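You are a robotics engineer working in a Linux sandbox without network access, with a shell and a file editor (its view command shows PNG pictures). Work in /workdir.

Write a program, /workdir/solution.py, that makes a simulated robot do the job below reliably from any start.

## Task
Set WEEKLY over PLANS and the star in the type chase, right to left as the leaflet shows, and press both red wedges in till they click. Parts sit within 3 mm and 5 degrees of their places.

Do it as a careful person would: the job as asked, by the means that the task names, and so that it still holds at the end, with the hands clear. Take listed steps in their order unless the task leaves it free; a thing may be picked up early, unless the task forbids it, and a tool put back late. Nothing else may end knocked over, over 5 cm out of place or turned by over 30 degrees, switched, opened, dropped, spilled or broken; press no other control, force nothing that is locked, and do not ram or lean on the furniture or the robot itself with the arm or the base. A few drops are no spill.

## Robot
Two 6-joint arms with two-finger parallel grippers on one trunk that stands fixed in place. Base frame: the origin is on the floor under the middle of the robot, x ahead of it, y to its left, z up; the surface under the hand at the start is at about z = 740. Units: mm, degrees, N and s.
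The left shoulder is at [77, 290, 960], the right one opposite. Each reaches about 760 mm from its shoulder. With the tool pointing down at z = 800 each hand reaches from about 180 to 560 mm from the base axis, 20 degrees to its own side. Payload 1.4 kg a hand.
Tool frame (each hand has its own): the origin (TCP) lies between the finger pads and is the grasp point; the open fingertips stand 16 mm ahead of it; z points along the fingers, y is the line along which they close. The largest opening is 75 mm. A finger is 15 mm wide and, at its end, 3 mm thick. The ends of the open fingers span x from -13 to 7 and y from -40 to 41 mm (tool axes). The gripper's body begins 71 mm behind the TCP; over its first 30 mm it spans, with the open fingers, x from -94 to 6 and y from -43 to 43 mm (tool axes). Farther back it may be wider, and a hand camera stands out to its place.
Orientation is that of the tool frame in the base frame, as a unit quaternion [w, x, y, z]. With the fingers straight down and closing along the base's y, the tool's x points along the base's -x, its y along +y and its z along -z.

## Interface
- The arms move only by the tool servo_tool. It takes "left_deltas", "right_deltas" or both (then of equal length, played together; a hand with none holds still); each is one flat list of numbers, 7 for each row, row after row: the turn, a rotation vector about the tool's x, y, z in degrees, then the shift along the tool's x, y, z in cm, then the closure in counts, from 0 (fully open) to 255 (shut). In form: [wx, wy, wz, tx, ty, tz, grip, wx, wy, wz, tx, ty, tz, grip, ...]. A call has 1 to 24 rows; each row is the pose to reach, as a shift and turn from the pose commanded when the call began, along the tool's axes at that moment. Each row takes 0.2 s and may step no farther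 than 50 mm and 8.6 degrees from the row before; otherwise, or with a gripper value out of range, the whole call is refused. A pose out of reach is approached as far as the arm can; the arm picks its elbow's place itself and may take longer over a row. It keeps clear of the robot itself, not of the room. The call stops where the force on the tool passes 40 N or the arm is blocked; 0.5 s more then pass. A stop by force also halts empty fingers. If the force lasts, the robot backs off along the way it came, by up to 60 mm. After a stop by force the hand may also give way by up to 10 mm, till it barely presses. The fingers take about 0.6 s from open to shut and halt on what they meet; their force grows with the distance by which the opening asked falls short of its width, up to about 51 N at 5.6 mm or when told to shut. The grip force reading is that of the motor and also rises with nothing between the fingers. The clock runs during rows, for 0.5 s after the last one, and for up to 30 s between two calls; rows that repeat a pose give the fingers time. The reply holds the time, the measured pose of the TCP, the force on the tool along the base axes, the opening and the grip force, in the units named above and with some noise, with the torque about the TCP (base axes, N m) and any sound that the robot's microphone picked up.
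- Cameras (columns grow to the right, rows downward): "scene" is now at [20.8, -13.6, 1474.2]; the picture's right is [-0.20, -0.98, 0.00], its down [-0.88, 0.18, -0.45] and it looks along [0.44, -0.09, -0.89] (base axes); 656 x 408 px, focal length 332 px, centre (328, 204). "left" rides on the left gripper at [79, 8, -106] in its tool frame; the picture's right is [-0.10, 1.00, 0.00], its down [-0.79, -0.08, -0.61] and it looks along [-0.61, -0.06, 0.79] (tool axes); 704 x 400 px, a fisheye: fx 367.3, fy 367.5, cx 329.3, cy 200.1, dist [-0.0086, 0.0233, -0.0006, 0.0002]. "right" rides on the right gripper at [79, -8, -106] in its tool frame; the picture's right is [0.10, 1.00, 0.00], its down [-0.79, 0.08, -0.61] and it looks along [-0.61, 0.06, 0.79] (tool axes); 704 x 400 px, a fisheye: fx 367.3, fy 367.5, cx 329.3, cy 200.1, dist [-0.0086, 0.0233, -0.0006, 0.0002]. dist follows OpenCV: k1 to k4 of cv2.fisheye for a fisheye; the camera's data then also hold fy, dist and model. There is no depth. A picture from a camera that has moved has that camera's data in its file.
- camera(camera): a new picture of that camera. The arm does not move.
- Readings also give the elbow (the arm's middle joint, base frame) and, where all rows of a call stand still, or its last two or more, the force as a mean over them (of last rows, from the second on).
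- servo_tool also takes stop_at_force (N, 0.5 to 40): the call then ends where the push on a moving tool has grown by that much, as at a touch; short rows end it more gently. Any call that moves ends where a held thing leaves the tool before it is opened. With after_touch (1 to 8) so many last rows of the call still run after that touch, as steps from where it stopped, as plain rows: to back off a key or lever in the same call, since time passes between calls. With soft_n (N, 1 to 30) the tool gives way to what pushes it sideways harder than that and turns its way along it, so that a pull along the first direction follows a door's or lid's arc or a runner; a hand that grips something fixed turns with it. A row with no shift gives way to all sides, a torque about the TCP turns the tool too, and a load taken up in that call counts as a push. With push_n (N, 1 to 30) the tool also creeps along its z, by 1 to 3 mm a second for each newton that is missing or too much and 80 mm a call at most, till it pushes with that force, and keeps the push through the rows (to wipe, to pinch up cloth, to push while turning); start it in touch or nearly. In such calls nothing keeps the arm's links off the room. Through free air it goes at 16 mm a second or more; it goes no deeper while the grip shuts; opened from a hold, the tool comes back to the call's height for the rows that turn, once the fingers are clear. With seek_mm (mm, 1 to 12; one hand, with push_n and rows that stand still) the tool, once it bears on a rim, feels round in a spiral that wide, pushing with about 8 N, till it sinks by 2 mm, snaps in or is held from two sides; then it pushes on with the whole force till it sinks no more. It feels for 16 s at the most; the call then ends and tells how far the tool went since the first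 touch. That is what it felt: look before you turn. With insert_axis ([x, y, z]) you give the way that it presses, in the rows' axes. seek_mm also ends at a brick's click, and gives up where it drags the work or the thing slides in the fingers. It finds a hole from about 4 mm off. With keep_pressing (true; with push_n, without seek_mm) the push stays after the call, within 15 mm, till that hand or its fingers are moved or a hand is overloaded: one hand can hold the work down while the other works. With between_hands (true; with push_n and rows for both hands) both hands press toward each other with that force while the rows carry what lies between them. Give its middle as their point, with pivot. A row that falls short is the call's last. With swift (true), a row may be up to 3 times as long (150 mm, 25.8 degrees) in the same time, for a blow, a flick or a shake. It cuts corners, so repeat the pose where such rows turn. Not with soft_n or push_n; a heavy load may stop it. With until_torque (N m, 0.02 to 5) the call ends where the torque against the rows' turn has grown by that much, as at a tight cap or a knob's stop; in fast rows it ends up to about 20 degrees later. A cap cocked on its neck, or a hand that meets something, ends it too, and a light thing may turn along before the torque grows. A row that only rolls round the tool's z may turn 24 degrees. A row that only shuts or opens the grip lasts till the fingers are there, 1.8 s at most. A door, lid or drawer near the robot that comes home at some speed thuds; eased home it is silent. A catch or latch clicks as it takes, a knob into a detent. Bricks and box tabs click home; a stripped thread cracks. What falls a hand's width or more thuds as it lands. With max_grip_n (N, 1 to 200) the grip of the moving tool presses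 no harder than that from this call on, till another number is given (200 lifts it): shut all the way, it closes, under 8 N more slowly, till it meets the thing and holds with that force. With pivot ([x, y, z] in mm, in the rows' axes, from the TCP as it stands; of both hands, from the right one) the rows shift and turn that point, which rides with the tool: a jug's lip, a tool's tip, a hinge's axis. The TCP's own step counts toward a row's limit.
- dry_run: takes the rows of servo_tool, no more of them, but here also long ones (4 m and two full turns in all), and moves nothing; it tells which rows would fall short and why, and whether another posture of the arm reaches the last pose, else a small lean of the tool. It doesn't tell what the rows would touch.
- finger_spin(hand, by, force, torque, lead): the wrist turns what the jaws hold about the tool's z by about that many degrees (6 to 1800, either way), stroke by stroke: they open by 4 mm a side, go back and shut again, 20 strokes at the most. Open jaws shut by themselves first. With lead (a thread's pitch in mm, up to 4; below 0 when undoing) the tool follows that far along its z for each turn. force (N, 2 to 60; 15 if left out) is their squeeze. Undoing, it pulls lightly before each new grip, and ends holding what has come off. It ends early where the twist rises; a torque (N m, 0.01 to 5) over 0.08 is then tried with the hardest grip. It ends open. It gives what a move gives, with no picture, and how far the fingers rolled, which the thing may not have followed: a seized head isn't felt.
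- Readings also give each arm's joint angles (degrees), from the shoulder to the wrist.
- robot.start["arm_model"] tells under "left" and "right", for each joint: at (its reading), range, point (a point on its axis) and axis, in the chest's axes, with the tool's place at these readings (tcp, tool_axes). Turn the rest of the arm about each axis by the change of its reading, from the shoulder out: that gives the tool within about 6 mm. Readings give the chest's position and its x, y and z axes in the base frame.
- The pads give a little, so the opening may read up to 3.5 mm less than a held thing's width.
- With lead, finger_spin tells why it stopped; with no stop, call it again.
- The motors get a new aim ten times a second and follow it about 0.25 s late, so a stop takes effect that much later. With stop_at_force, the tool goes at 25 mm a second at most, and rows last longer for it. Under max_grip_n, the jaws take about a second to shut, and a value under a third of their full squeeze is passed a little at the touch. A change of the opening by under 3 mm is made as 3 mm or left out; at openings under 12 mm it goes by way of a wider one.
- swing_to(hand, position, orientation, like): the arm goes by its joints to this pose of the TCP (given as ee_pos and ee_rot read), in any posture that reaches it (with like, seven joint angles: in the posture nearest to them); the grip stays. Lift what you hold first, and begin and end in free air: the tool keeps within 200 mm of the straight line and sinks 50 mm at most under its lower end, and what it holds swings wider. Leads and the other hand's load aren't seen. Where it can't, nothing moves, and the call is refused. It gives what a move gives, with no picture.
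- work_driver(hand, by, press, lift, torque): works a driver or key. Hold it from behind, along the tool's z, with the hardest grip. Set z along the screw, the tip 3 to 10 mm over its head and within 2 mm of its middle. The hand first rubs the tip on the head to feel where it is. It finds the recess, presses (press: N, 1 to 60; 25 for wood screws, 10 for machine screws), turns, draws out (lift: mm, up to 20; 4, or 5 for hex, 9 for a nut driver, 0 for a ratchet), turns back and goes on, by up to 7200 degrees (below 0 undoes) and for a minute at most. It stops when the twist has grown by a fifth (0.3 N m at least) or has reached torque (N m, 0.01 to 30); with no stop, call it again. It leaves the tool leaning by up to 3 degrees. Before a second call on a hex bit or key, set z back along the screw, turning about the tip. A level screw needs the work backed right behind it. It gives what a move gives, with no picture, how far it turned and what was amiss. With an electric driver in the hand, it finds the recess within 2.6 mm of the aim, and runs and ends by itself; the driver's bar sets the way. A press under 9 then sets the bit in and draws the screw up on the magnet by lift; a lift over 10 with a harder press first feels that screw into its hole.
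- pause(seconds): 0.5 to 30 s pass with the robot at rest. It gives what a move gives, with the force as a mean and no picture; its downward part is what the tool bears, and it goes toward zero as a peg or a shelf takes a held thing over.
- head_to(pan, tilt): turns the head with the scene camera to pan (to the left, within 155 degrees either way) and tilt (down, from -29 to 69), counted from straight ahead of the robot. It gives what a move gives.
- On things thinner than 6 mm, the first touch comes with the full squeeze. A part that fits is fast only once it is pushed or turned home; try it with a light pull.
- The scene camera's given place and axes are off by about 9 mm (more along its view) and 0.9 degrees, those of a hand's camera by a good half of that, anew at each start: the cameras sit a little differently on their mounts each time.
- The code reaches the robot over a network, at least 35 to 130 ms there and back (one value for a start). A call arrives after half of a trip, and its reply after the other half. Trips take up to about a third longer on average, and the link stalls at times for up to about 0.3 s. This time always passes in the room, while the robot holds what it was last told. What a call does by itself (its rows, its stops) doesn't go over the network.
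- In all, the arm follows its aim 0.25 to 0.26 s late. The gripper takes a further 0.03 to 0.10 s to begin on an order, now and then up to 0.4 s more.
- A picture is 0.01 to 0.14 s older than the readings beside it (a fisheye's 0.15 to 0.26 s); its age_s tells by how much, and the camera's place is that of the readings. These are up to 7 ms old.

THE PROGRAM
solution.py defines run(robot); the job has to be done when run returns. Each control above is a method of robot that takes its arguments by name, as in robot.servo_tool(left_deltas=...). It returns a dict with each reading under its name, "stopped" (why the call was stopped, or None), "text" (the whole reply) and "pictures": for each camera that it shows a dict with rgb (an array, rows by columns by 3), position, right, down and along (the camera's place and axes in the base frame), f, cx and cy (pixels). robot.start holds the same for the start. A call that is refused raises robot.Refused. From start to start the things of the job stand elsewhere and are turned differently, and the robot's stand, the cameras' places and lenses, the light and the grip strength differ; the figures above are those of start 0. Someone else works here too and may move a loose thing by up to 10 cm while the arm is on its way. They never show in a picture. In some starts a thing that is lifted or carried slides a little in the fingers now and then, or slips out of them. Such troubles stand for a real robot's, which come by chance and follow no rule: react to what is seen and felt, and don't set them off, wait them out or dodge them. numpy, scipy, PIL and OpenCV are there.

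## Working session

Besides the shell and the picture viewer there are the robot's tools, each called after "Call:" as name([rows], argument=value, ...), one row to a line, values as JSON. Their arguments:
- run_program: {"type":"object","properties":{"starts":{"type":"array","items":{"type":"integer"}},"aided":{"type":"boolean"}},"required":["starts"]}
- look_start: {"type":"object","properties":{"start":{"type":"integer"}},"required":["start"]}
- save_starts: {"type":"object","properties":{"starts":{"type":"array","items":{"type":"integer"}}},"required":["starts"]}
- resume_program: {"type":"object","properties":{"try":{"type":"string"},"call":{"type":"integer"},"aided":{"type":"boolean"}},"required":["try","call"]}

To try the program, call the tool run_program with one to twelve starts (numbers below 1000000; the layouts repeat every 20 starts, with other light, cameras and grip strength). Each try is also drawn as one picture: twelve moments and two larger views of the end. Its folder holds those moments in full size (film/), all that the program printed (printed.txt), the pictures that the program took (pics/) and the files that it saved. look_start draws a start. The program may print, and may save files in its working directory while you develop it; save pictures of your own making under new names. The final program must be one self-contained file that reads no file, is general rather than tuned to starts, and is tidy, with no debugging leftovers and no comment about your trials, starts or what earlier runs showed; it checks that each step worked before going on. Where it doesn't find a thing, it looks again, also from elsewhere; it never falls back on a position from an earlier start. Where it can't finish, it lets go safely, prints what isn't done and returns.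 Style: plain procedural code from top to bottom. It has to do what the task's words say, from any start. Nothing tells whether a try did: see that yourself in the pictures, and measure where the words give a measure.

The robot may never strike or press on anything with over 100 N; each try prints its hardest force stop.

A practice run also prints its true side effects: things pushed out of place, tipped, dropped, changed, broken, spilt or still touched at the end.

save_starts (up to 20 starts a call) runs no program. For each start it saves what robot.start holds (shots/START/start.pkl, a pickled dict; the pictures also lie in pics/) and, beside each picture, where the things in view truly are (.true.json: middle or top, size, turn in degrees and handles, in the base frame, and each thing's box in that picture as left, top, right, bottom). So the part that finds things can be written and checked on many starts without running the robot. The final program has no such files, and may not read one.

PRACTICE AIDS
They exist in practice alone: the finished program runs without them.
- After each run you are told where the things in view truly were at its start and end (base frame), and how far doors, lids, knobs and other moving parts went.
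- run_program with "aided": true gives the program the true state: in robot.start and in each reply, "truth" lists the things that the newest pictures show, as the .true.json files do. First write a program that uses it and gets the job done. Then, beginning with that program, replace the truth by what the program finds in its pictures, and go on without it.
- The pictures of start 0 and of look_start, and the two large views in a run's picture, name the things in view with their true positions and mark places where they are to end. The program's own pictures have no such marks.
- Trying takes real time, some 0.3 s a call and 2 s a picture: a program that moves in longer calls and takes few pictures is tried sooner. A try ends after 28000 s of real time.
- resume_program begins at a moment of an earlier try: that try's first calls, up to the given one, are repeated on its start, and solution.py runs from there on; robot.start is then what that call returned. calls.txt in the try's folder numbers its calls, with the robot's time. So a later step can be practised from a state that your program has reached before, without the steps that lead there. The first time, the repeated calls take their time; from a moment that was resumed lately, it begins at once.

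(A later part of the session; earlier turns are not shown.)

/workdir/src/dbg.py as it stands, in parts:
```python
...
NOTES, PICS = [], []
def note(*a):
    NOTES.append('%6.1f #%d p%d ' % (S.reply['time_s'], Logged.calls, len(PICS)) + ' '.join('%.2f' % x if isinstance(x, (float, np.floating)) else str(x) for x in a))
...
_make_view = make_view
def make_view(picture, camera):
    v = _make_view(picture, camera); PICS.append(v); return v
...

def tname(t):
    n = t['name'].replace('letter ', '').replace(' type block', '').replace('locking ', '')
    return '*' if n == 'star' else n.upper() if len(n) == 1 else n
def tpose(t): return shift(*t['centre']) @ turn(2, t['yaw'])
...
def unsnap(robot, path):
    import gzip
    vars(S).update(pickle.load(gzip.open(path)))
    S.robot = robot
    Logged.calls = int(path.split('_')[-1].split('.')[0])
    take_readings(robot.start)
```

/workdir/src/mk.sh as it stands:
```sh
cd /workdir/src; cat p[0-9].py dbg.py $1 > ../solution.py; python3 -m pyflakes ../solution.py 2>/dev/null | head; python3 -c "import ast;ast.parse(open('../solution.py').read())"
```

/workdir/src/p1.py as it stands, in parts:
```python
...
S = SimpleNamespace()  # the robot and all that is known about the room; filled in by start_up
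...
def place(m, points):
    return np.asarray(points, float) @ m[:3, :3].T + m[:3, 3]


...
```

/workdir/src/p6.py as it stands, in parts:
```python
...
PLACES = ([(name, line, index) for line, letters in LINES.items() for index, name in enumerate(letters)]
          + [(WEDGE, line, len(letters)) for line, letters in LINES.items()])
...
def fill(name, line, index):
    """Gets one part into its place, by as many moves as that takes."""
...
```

View /workdir/runs/015_start28/film.png

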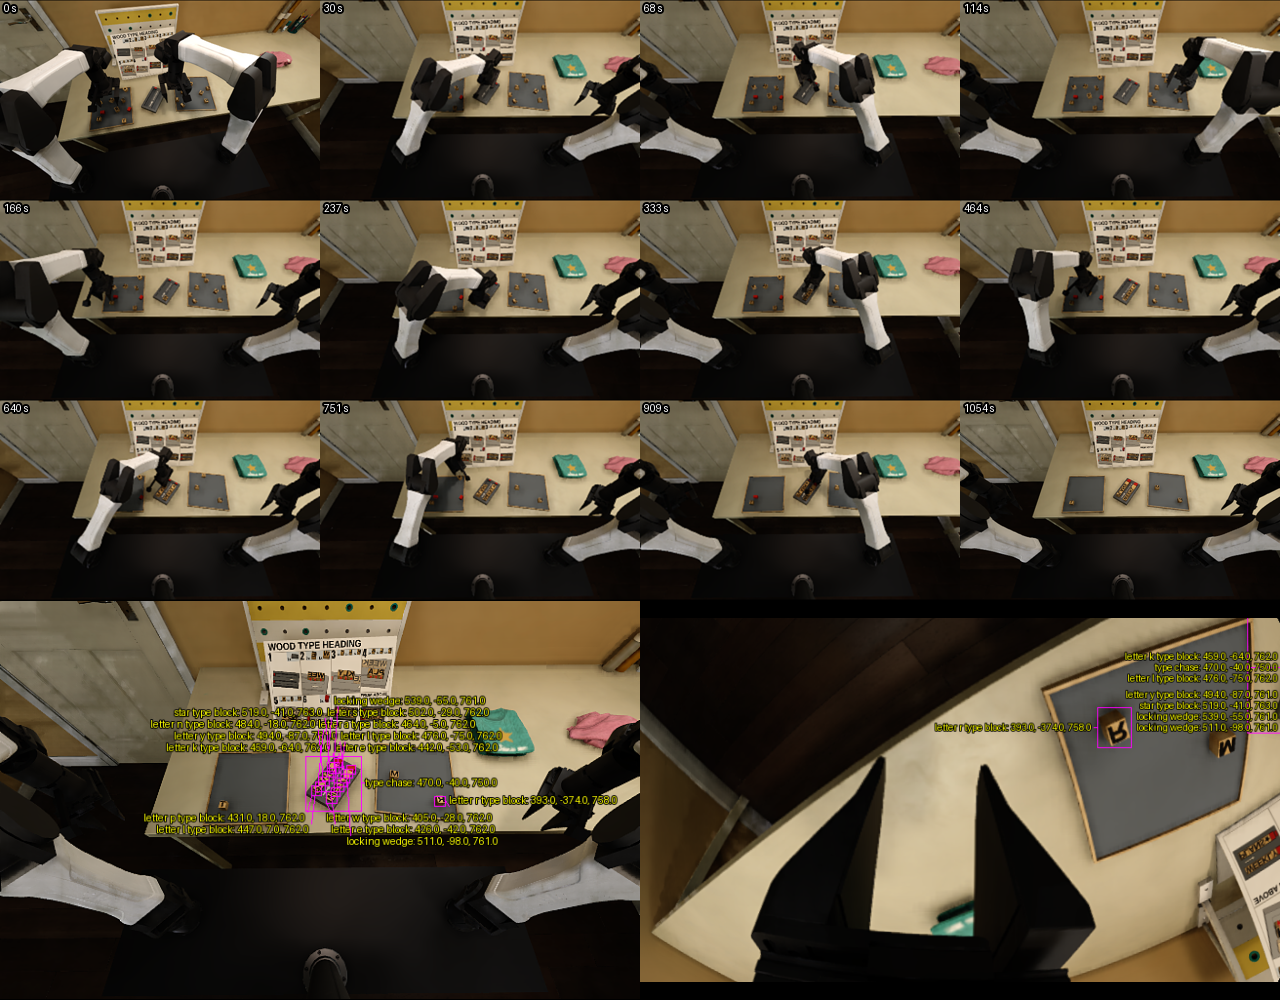

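```bash
cd /workdir; export OMP_NUM_THREADS=1; sed -n '/===== wedge/,$p' runs/015_start28/notes.txt | grep -v -E "RESULT|inspect" | cut -c1-200; echo; sed -n '/===== wedge/,$p' runs/015_start26/notes.txt | grep -v -E "RESULT [A-Z]|inspect" | cut -c1-200; python3 dev/vw.py 015_start28 72,75,76,80,81,82 1.5 "(160,30,520,300)"
```

```text
 797.6 #408 p73 ===== wedge right 3.50 [  -0.1    0.1 -115.5  418.4  126.6  756.4] lean 23.95 None
 814.8 #414 p74 sight 0.57 [-0.2 -0.3  0.2  0.9 -0.  -0.3] T[[-1.7 -0.7 -1.4 -0.1] tilt 0]
 821.4 #418 p74 settle [-0.2  0.3  0.5  3.5  0.3  2.5] [0.  0.  0.5 0.  0.  0. ] [ 0.1  0.  -0.1  0.   0.  -0. ] [ 0.   0.   1.2 -0.   0.1  0.1]
 822.8 #419 p74 settle [-0.2  0.2  0.5  3.6 -0.2  2.3] [ 0.   0.   0.5  0.  -0.3 -0.4] [-0.1  0.1 -0.2  0.2 -0.1 -0.4] [ 0.1 -0.1  1.3 -0.2 -1.  -0.7]
 824.3 #420 p74 settle [-0.3  0.2  0.1  3.5  0.5  2.4] [0.  0.  0.5 0.  0.  0. ] [ 0.1 -0.   0.1 -0.  -0.1 -0. ] [-0.1 -0.1  1.1 -0.  -0.3 -0.4]
 830.4 #424 p74 settle [-0.3  0.3 -0.2  3.5  0.6  2.6] [ 0.   0.   0.8 -0.5  0.   0. ] [-0.  -0.   0.1 -0.   0.  -0. ] [-0.   0.   1.3 -1.2  0.1 -0.2]
 830.4 #424 p74 down [ 0.3 -0.3  0.2 -3.3 -0.7 -2.6]
 831.9 #425 p74 grip 23.00 [ 0.2 -0.4  0.3 -3.2 -0.8 -2.6]
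 839.6 #429 p75 inhand 0.50 [ 0.   0.  -0.  -0.2 -0.7 -0. ] 0.50 [ 0.   0.  -0.  -0.2 -0.7 -0. ] T[[-1.2  4.2  0.3 -0.1] tilt 2]
 839.6 #429 p75 chase 0.63 79.35 [-0.2  0.2  0.1  0.3  0.7  1.1] [0.3 0.2 0.2]
 845.1 #432 p75 over [-0.7  1.1  0.1 -1.2  0.1 -1.3]
 847.0 #433 p75 dip [-8.6 -0.9 -0.1 -1.5  1.1  4.6] [1.5, -0.2, 2.8]
 850.6 #434 p75 home [ 0.2 -0.1 -0.5 -0.9  1.6 -1.3] 5.88 [-4.0, -3.3, 4.8]
 854.8 #435 p75 wiggled [ 0.1  0.  -0.  -0.5  0.8 -1.3] 5.85 [-3.5, -4.1, 4.8]
 863.0 #436 p75 press 12 [ 0.3  0.3  0.1  2.1 -0.5  2.4] [0.8, -1.7, 9.9]
 877.7 #437 p75 press 17 [ 0.4  0.6 -0.2  3.9 -0.7  3.5] [1.9, -1.0, 15.9]
 877.7 #438 p75 !! servo_tool None ['heard: snap']
 909.3 #438 p75 press 22 [ 0.6  0.8 -0.2  6.  -2.   5.9] [2.0, -0.5, 18.9]
 995.0 #450 p78 ===== wedge left 4.14 [  0.5   0.  179.6 423.7 291.5 756.2] lean 29.71 None
1002.6 #453 p79 sight 0.52 [-0.1 -0.3  0.4 -0.5  0.3 -0.7] T[[178.1   0.2  -0.8   0.5] tilt 0]
1012.2 #459 p79 settle [-0.3 -0.2 -0.  -1.6  0.3 -0.5] [ 0.   0.   0.  -0.4  0.   0. ] [-0.1  0.  -0.   0.   0.1  0.1] [ 0.1  0.  -0.1 -1.1  0.2 -0.1]
1012.2 #459 p79 down [ 0.3  0.2  0.1  1.6 -0.7  0.5]
1013.8 #460 p79 grip 23.00 [ 0.3  0.2 -0.2  1.5  0.6  0.6]
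1020.3 #463 p80 inhand 0.43 [ 0.  -0.   0.  -0.8  0.  -0. ] 0.65 [-0.  -0.1  0.  -3.   0.5 -1.5] T[[179.1   2.6   1.9  -1.6] tilt 1]
1020.3 #463 p80 chase 0.67 76.71 [ 0.   0.2 -0.6 -0.1  0.9  0.2] [0.4 0.3 0.3]
1026.9 #467 p80 settle [-0.1  1.3 -0.2  5.1 -1.3 -0.5] [ 0.   0.   0.   1.2 -0.5  0. ] [ 0.1  0.1 -0.2  0.2 -0.2  0. ] [-0.  -0.   0.1  1.7 -1.1  0.1]
1026.9 #467 p80 over [ 0.2 -1.2  0.1 -5.1  1.4  0.3]
1028.9 #468 p80 dip [ 9.2 -0.  -0.2  0.2  2.4  5.8] [0.6, -1.0, 7.1]
1032.5 #469 p80 home [ 0.2  0.1  0.1 -1.2 -0.1 -1.8] 7.60 [-3.8, 3.5, 4.5]
1034.3 #470 p80 press 12 [ 0.1  0.4 -0.1  2.4 -0.4  3.1] [3.5, -2.3, 13.5]
1034.3 #471 p80 !! servo_tool None ['heard: snap']
1036.0 #471 p80 press 17 [ 0.2  0.6  0.1  6.3 -1.2  5.5] [4.2, -2.3, 17.9]
1045.1 #477 p82 chase 0.57 98.43 [ 0.2 -0.3  0.  -0.3 -1.  -1.2] [0.3 0.1 0.2]

 844.7 #432 p77 ===== wedge left 4.00 [  -0.3   -0.2 -122.2  396.3  288.2  755.5] lean 29.71 None
 849.9 #434 p78 sight 0.67 [-0.4 -0.4 -0.1  0.5  0.   0.2] T[[ 0.3 -0.2 -0.2  0.3] tilt 0]
 854.1 #436 p78 down [ 0.2  0.1  0.1  1.1 -0.5  1.4]
 855.6 #437 p78 grip 23.00 [ 0.2  0.1  0.   1.3 -0.3  1.6]
 861.6 #440 p79 inhand 0.51 [-0.  -0.   0.  -3.   0.8  0. ] 0.51 [-0.  -0.   0.  -3.   0.8  0. ] T[[ 0.5 -0.6 -1.5 -0.2] tilt 1]
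 861.6 #440 p79 chase 0.71 117.27 [-0.   0.2  0.1 -0.8 -0.   1.7] [0.2 0.2 0.2]
 893.8 #441 p79 over [ 0.5 -0.  -0.  -0.1  0.3 -0.1]
 925.6 #442 p79 dip [ 9.  -0.4  0.1 -0.  -1.3  6.4] [-0.9, 1.1, 6.1]
 929.1 #443 p79 home [ 0.  -0.3  0.1 -1.4 -1.6 -0.6] 6.97 [-5.4, 3.9, 6.3]
 930.9 #444 p79 press 12 [-0.2  0.4  0.1  1.8  2.3  1.2] [2.1, -1.0, 12.7]
 930.9 #445 p79 !! servo_tool None ['heard: snap']
 932.7 #445 p79 press 17 [-0.4  0.7  0.4  3.5  3.4  1.7] [1.9, -0.7, 17.9]
 932.7 #446 p79 !! servo_tool None ['heard: pop']
 942.2 #451 p81 ===== wedge left 3.03 [  0.4   0.2 121.5 418.4 192.7 756.3] lean 17.76 None
 946.8 #453 p82 sight 0.61 [ 0.2 -0.5  0.1  0.  -0.4  0.1] T[[-179.5   -0.1   -0.3   -0.4] tilt 0]
 950.9 #455 p82 down [-0.   0.   0.1  0.4 -0.8  1. ]
 952.5 #456 p82 grip 23.00 [ 0.  -0.2  0.1  0.7 -0.9  1.8]
 958.8 #459 p83 inhand 0.50 [-0.  -0.   0.  -1.5  0.6 -0. ] 0.50 [-0.  -0.   0.  -1.5  0.6 -0. ] T[[-179.9   -0.4   -1.6   -0.8] tilt 1]
 958.8 #459 p83 chase 0.70 91.79 [-0.  -0.  -0.   0.2 -0.5 -0.4] [0.3 0.2 0.2]
 961.4 #460 p83 over [ 0.5 -0.3 -0.   0.1 -1.2  0.1]
 963.4 #461 p83 dip [ 9.1 -0.  -0.   1.1  1.7  7.7] [-1.0, 0.8, 6.9]
 966.9 #462 p83 home [-0.  -0.2 -0.1  0.1 -0.7  0.4] 7.35 [-6.4, 4.6, 5.6]
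 968.7 #463 p83 press 12 [-0.2  0.2  0.1  1.7  1.5 -0. ] [1.4, -1.6, 12.0]
 968.7 #464 p83 !! servo_tool None ['heard: snap']
 970.5 #464 p83 press 17 [-0.2  0.4  0.2  2.9  1.9  1.3] [3.6, -1.0, 18.0]
 980.0 #470 p85 chase 0.74 162.20 [ 0.1 -0.1  0.1  0.2  0.1 -1.3] [0.2 0.1 0.3]
 980.0 #470 p85 RESULT * 0.72 [ 0.3 -0.3 -0.1 -0.6 -0.  -0.2] 0.71 [ 0.4 -0.9 -0.3  0.4 -0.4  1.1] T[[-0.  -0.5 -0.6  0.5] tilt 0]
 980.0 #470 p85 RESULT wedge 0.52 [-0.1  0.  -0.1 -2.8  0.6  0.5] 0.61 [ 0.5  2.5 -0.6 -2.4  0.5  1. ] T[[-0.  -0.5 -0.4  1.5] tilt 0]
 980.0 #470 p85 RESULT wedge 0.35 [-0.1  0.  -0.2 -1.6 -0.1 -0. ] 0.55 [-2.1 -1.4 -2.8 -0.9 -0.7  0.8] T[[180.   -0.5   0.    0.5] tilt 0]
```

View /workdir/v/a.png

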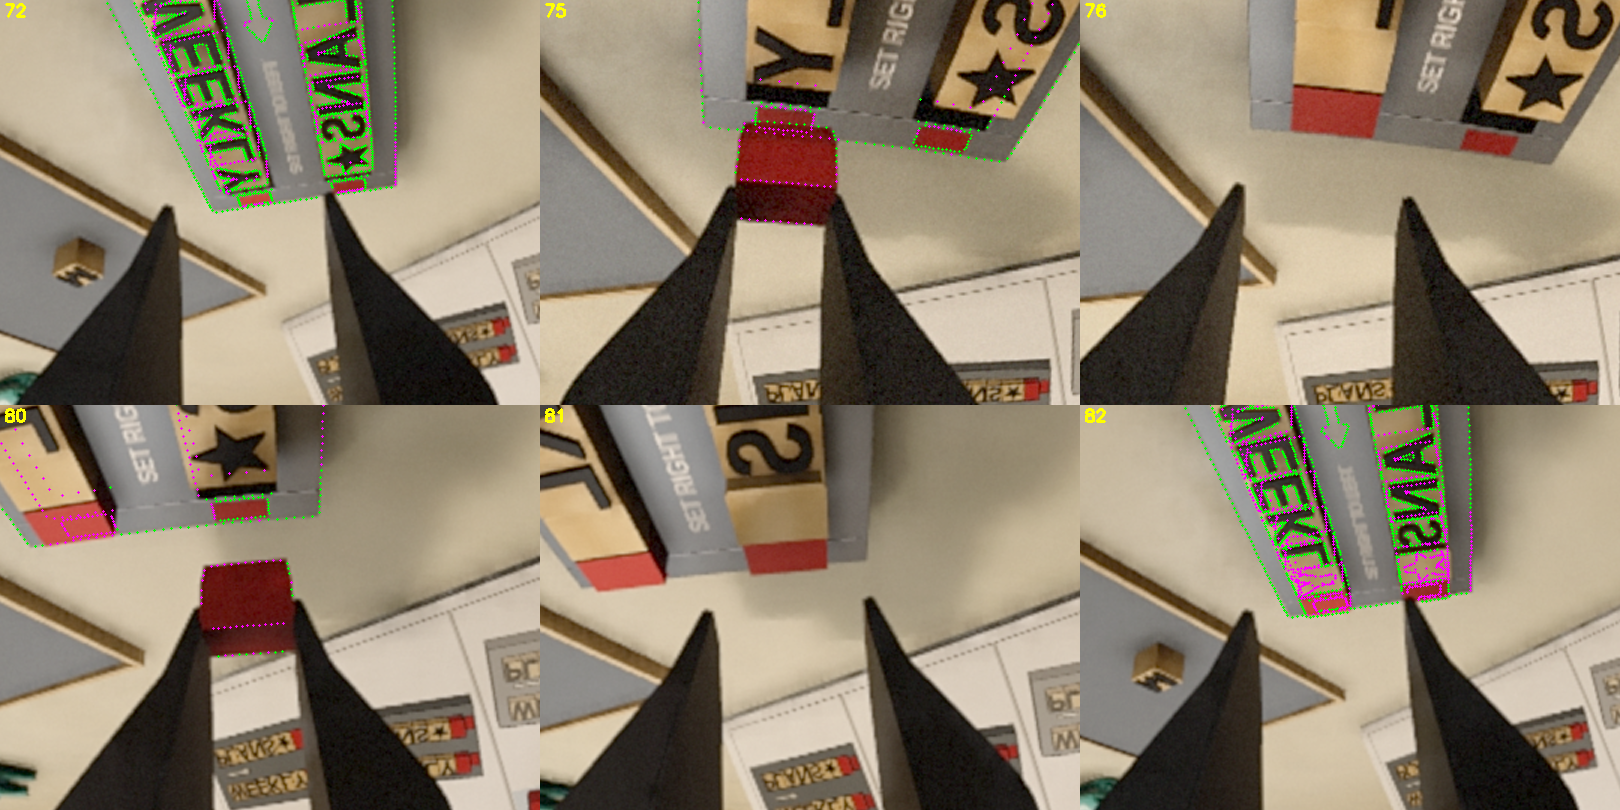

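```bash
cd /workdir; ls runs/015_start28/pics | wc -l; ls runs/015_start28/pics | tail -8; ls runs/015_start28/*.gz | tail -3; sed -n '425,440p' runs/015_start28/calls.txt | cut -c1-160; cat > src/x6.py <<'E'

import glob
_Logged = Logged
class Logged(_Logged):
    def __getattr__(self, name):
        g = _Logged.__getattr__(self, name)
        def f(**kw):
            r = g(**kw)
            if WATCH and r.get('truth'):
                C = [t for t in r['truth'] if tname(t) == 'type chase']
                if C:
                    c = inv(tpose(C[0])); out = []
                    for t in r['truth']:
                        if tname(t) in WATCH:
                            p = place(c, t['centre'])
                            if abs(p[0]) < 110 and abs(p[1]) < 60: out.append('%s%s y%d t%d' % (tname(t), p, (t['yaw'] - C[0]['yaw'] + 180) % 360 - 180, t['tilt']))
                    note('   W', name, *out, 'w', r['left_width'], r['right_width'])
            return r
        return f
WATCH = ['Y', '*', 'wedge']
def run_job(robot):
    unsnap(robot, glob.glob('/workdir/runs/015_start28/snap_wedge16_*')[0])
    name, line, index = PLACES[-2]
    fill(name, line, index)
E
sh src/mk.sh x6.py; grep -n "Logged.calls" src/dbg.py | head
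```

```text
166
507_left.json
507_left.png
517_left.json
517_left.png
530_left.json
530_left.png
532_left.json
532_left.png
runs/015_start28/snap_star-15_378.pkl.gz
runs/015_start28/snap_wedge-16_442.pkl.gz
runs/015_start28/snap_wedge16_406.pkl.gz
425 831.9 s servo_tool
426 833.5 s servo_tool
427 838.3 s servo_tool
428 839.6 s servo_tool
429 839.9 s camera
430 842.3 s servo_tool
431 843.7 s servo_tool
432 845.1 s servo_tool
433 847.0 s servo_tool
434 850.6 s servo_tool
435 854.8 s servo_tool
436 863.0 s servo_tool
437 877.7 s servo_tool
438 909.3 s servo_tool
439 940.8 s servo_tool
440 972.2 s servo_tool
5:    NOTES.append('%6.1f #%d p%d ' % (S.reply['time_s'], Logged.calls, len(PICS)) + ' '.join('%.2f' % x if isinstance(x, (float, np.floating)) else str(x) for x in a))
11:            r = getattr(self.r, name)(**kw); Logged.calls += 1
52:    pickle.dump(st, gzip.open('snap_%s_%d.pkl.gz' % (tag, Logged.calls), 'wb', 1))
57:    Logged.calls = int(path.split('_')[-1].split('.')[0])
```

```bash
cd /workdir; free -m; cat /sys/fs/cgroup/memory.max 2>/dev/null; ls runs | tail -8; ls runs/015_start24 2>/dev/null | head; du -sh runs; df -h /workdir | tail -1; python3 - <<'E'
s=open('src/dbg.py').read()
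a=s.index("def make_view(picture, camera):"); b=s.index("def tname")
s=s[:a]+'''def pack(v):
    return dict(lens={k: x for k, x in v.lens.items() if k != 'rgb'}, jpg=cv2.imencode('.png', v.lens['rgb'])[1], camera=v.camera,
        **{k: getattr(v, k) for k in ('hand', 'q', 'tool', 'width', 'extra') if hasattr(v, k)})
def make_view(picture, camera):
    if len(PICS) > 2: PICS[-3] = pack(PICS[-3])
    v = _make_view(picture, camera); PICS.append(v); return v
def dump():
    open('notes.txt', 'w').write('\\n'.join(NOTES) + '\\n')
    for a in S.arms.values(): a.open_view = SimpleNamespace(**{k: x for k, x in vars(getattr(a, 'open_view', a)).items() if k not in ('rgb', 'light')})
    pickle.dump(dict(views=[v if isinstance(v, dict) else pack(v) for v in PICS], arms={h: vars(a) for h, a in S.arms.items()}), open('views.pkl', 'wb'))

'''+s[b:]
open('src/dbg.py','w').write(s)
E
sh src/mk.sh x6.py
```

```text
               total        used        free      shared  buff/cache   available
Mem:            3984         343        3439          13         425        3641
Swap:              0           0           0
014_start18
014_start7
015_start10
015_start18
015_start24
015_start25
015_start26
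015_start28
pics
printed.txt
snap_A-12_289.pkl.gz
snap_E11_112.pkl.gz
snap_E12_135.pkl.gz
snap_K13_180.pkl.gz
snap_L-11_268.pkl.gz
snap_L14_203.pkl.gz
snap_N-13_306.pkl.gz
snap_P-10_250.pkl.gz
1.8G	runs
/dev/vda        252G  3.3G   78G   4% /
```

Call:
resume_program(try="015_start28", call=406, aided=true)

```text
start 28: the program crashed; ended at 797 s after 2 calls; force stops 0; side effects: none; picture: runs/016_start28/film.png
truly, at the start (base frame, mm): type chase middle [472.0, -39.0, 750.0], turned 147.0 degrees; letter w type block middle [430.0, 204.0, 758.0], turned -156.0 degrees; letter e type block middle [490.0, -420.0, 758.0], turned -95.0 degrees; letter e type block middle [491.0, 164.0, 758.0], turned -67.0 degrees; letter k type block middle [547.0, -314.0, 758.0], turned 165.0 degrees; letter l type block middle [435.0, -190.0, 758.0], turned -98.0 degrees; letter y type block middle [345.0, 161.0, 758.0], turned -91.0 degrees; letter p type block middle [500.0, 315.0, 758.0], turned 36.0 degrees; letter l type block middle [389.0, -212.0, 758.0], turned -65.0 degrees; letter a type block middle [459.0, -362.0, 758.0], turned -128.0 degrees; letter n type block middle [505.0, 240.0, 758.0], turned -114.0 degrees; letter s type block middle [589.0, -304.0, 758.0], turned -13.0 degrees; star type block middle [578.0, 147.0, 758.0], turned -142.0 degrees; locking wedge middle [424.0, 292.0, 756.0], turned -2.0 degrees; locking wedge middle [417.0, 127.0, 756.0], turned -117.0 degrees; letter t type block middle [382.0, 310.0, 758.0], turned -93.0 degrees
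truly, at the end (base frame, mm): type chase middle [471.0, -40.0, 750.0], turned 147.0 degrees; letter w type block middle [406.0, -28.0, 762.0], turned 147.0 degrees; letter e type block middle [427.0, -41.0, 762.0], turned 147.0 degrees; letter e type block middle [443.0, -52.0, 762.0], turned 147.0 degrees; letter k type block middle [461.0, -64.0, 762.0], turned 147.0 degrees; letter l type block middle [478.0, -75.0, 762.0], turned 147.0 degrees; letter y type block middle [494.0, -86.0, 762.0], turned 147.0 degrees; letter p type block middle [431.0, 18.0, 762.0], turned 147.0 degrees; letter l type block middle [447.0, 7.0, 762.0], turned 147.0 degrees; letter a type block middle [465.0, -4.0, 762.0], turned 147.0 degrees; letter n type block middle [484.0, -17.0, 762.0], turned 147.0 degrees; letter s type block middle [502.0, -29.0, 762.0], turned 147.0 degrees; star type block middle [521.0, -41.0, 762.0], turned 147.0 degrees; locking wedge middle [424.0, 292.0, 756.0], turned -2.0 degrees; locking wedge middle [417.0, 127.0, 756.0], turned -117.0 degrees; first type tray middle [461.0, 240.0, 745.0], turned -89.0 degrees
Traceback (most recent call last):
  File "solution.py", line 1723, in run
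    try: run_job(Logged(robot))
         ~~~~~~~^^^^^^^^^^^^^^^
  File "solution.py", line 1766, in run_job
    fill(name, line, index)
    ~~~~^^^^^^^^^^^^^^^^^^^
  File "solution.py", line 1627, in fill
    parts = find(name) or find(name)
            ~~~~^^^^^^
  File "solution.py", line 1616, in find
    inspect(part, name)
    ~~~~~~~^^^^^^^^^^^^
  File "solution.py", line 1096, in inspect
    view = look(hand)
  File "solution.py", line 383, in look
    picture = S.robot.camera(camera=hand)['pictures'][hand]
              ~~~~~~~~~~~~~~^^^^^^^^^^^^^
  File "solution.py", line 1759, in f
    note('   W', name, *out, 'w', r['left_width'], r['right_width'])
                                  ~^^^^^^^^^^^^^^
KeyError: 'left_width'
```

```bash
cd /workdir; sed -i "s/r\['left_width'\], r\['right_width'\]/r.get('left_width'), r.get('right_width')/" src/x6.py; sh src/mk.sh x6.py; ls runs/015_start24/*.gz runs/015_start25/*.gz | cut -d/ -f2,3 | tr '\n' ' '
```

```text
015_start24/snap_A-12_289.pkl.gz 015_start24/snap_E11_112.pkl.gz 015_start24/snap_E12_135.pkl.gz 015_start24/snap_K13_180.pkl.gz 015_start24/snap_L-11_268.pkl.gz 015_start24/snap_L14_203.pkl.gz 015_start24/snap_N-13_306.pkl.gz 015_start24/snap_P-10_250.pkl.gz 015_start24/snap_S-14_367.pkl.gz 015_start24/snap_W10_75.pkl.gz 015_start24/snap_Y15_225.pkl.gz 015_start25/snap_A-12_273.pkl.gz 015_start25/snap_E11_99.pkl.gz 015_start25/snap_E12_122.pkl.gz 015_start25/snap_K13_146.pkl.gz 015_start25/snap_L-11_251.pkl.gz 015_start25/snap_L14_181.pkl.gz 015_start25/snap_N-13_313.pkl.gz 015_start25/snap_P-10_235.pkl.gz 015_start25/snap_W10_64.pkl.gz 015_start25/snap_Y15_207.pkl.gz 
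```

Call:
resume_program(try="015_start28", call=406, aided=true)

```text
start 28: the program crashed; ended at 1791 s after 655 calls; force stops 0; side effects: none; picture: runs/017_start28/film.png
truly, at the start (base frame, mm): type chase middle [472.0, -39.0, 750.0], turned 147.0 degrees; letter w type block middle [430.0, 204.0, 758.0], turned -156.0 degrees; letter e type block middle [490.0, -420.0, 758.0], turned -95.0 degrees; letter e type block middle [491.0, 164.0, 758.0], turned -67.0 degrees; letter k type block middle [547.0, -314.0, 758.0], turned 165.0 degrees; letter l type block middle [435.0, -190.0, 758.0], turned -98.0 degrees; letter y type block middle [345.0, 161.0, 758.0], turned -91.0 degrees; letter p type block middle [500.0, 315.0, 758.0], turned 36.0 degrees; letter l type block middle [389.0, -212.0, 758.0], turned -65.0 degrees; letter a type block middle [459.0, -362.0, 758.0], turned -128.0 degrees; letter n type block middle [505.0, 240.0, 758.0], turned -114.0 degrees; letter s type block middle [589.0, -304.0, 758.0], turned -13.0 degrees; star type block middle [578.0, 147.0, 758.0], turned -142.0 degrees; locking wedge middle [424.0, 292.0, 756.0], turned -2.0 degrees; locking wedge middle [417.0, 127.0, 756.0], turned -117.0 degrees; letter t type block middle [382.0, 310.0, 758.0], turned -93.0 degrees
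truly, at the end (base frame, mm): type chase middle [472.0, -39.0, 750.0], turned 147.0 degrees; letter w type block middle [407.0, -28.0, 762.0], turned 147.0 degrees; letter e type block middle [427.0, -41.0, 762.0], turned 147.0 degrees; letter e type block middle [444.0, -52.0, 762.0], turned 147.0 degrees; letter k type block middle [461.0, -64.0, 762.0], turned 147.0 degrees; letter l type block middle [479.0, -75.0, 762.0], turned 146.0 degrees; letter y type block middle [511.0, -95.0, 761.0], turned 31.0 degrees; letter p type block middle [431.0, 18.0, 762.0], turned 147.0 degrees; letter l type block middle [448.0, 8.0, 762.0], turned 147.0 degrees; letter a type block middle [465.0, -4.0, 762.0], turned 147.0 degrees; letter n type block middle [485.0, -17.0, 762.0], turned 147.0 degrees; letter s type block middle [503.0, -28.0, 762.0], turned 147.0 degrees; star type block middle [521.0, -40.0, 762.0], turned 147.0 degrees; locking wedge middle [429.0, -121.0, 751.0], turned 117.0 degrees; locking wedge middle [583.0, -121.0, 751.0], turned 117.0 degrees; letter m type block middle [491.0, -242.0, 758.0], turned -99.0 degrees
Traceback (most recent call last):
  File "solution.py", line 1723, in run
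    try: run_job(Logged(robot))
         ~~~~~~~^^^^^^^^^^^^^^^
  File "solution.py", line 1766, in run_job
    fill(name, line, index)
    ~~~~^^^^^^^^^^^^^^^^^^^
  File "solution.py", line 1646, in fill
    raise RuntimeError(f'the {name} of {LINES[line]} could not be set')
RuntimeError: the wedge of WEEKLY could not be set
```

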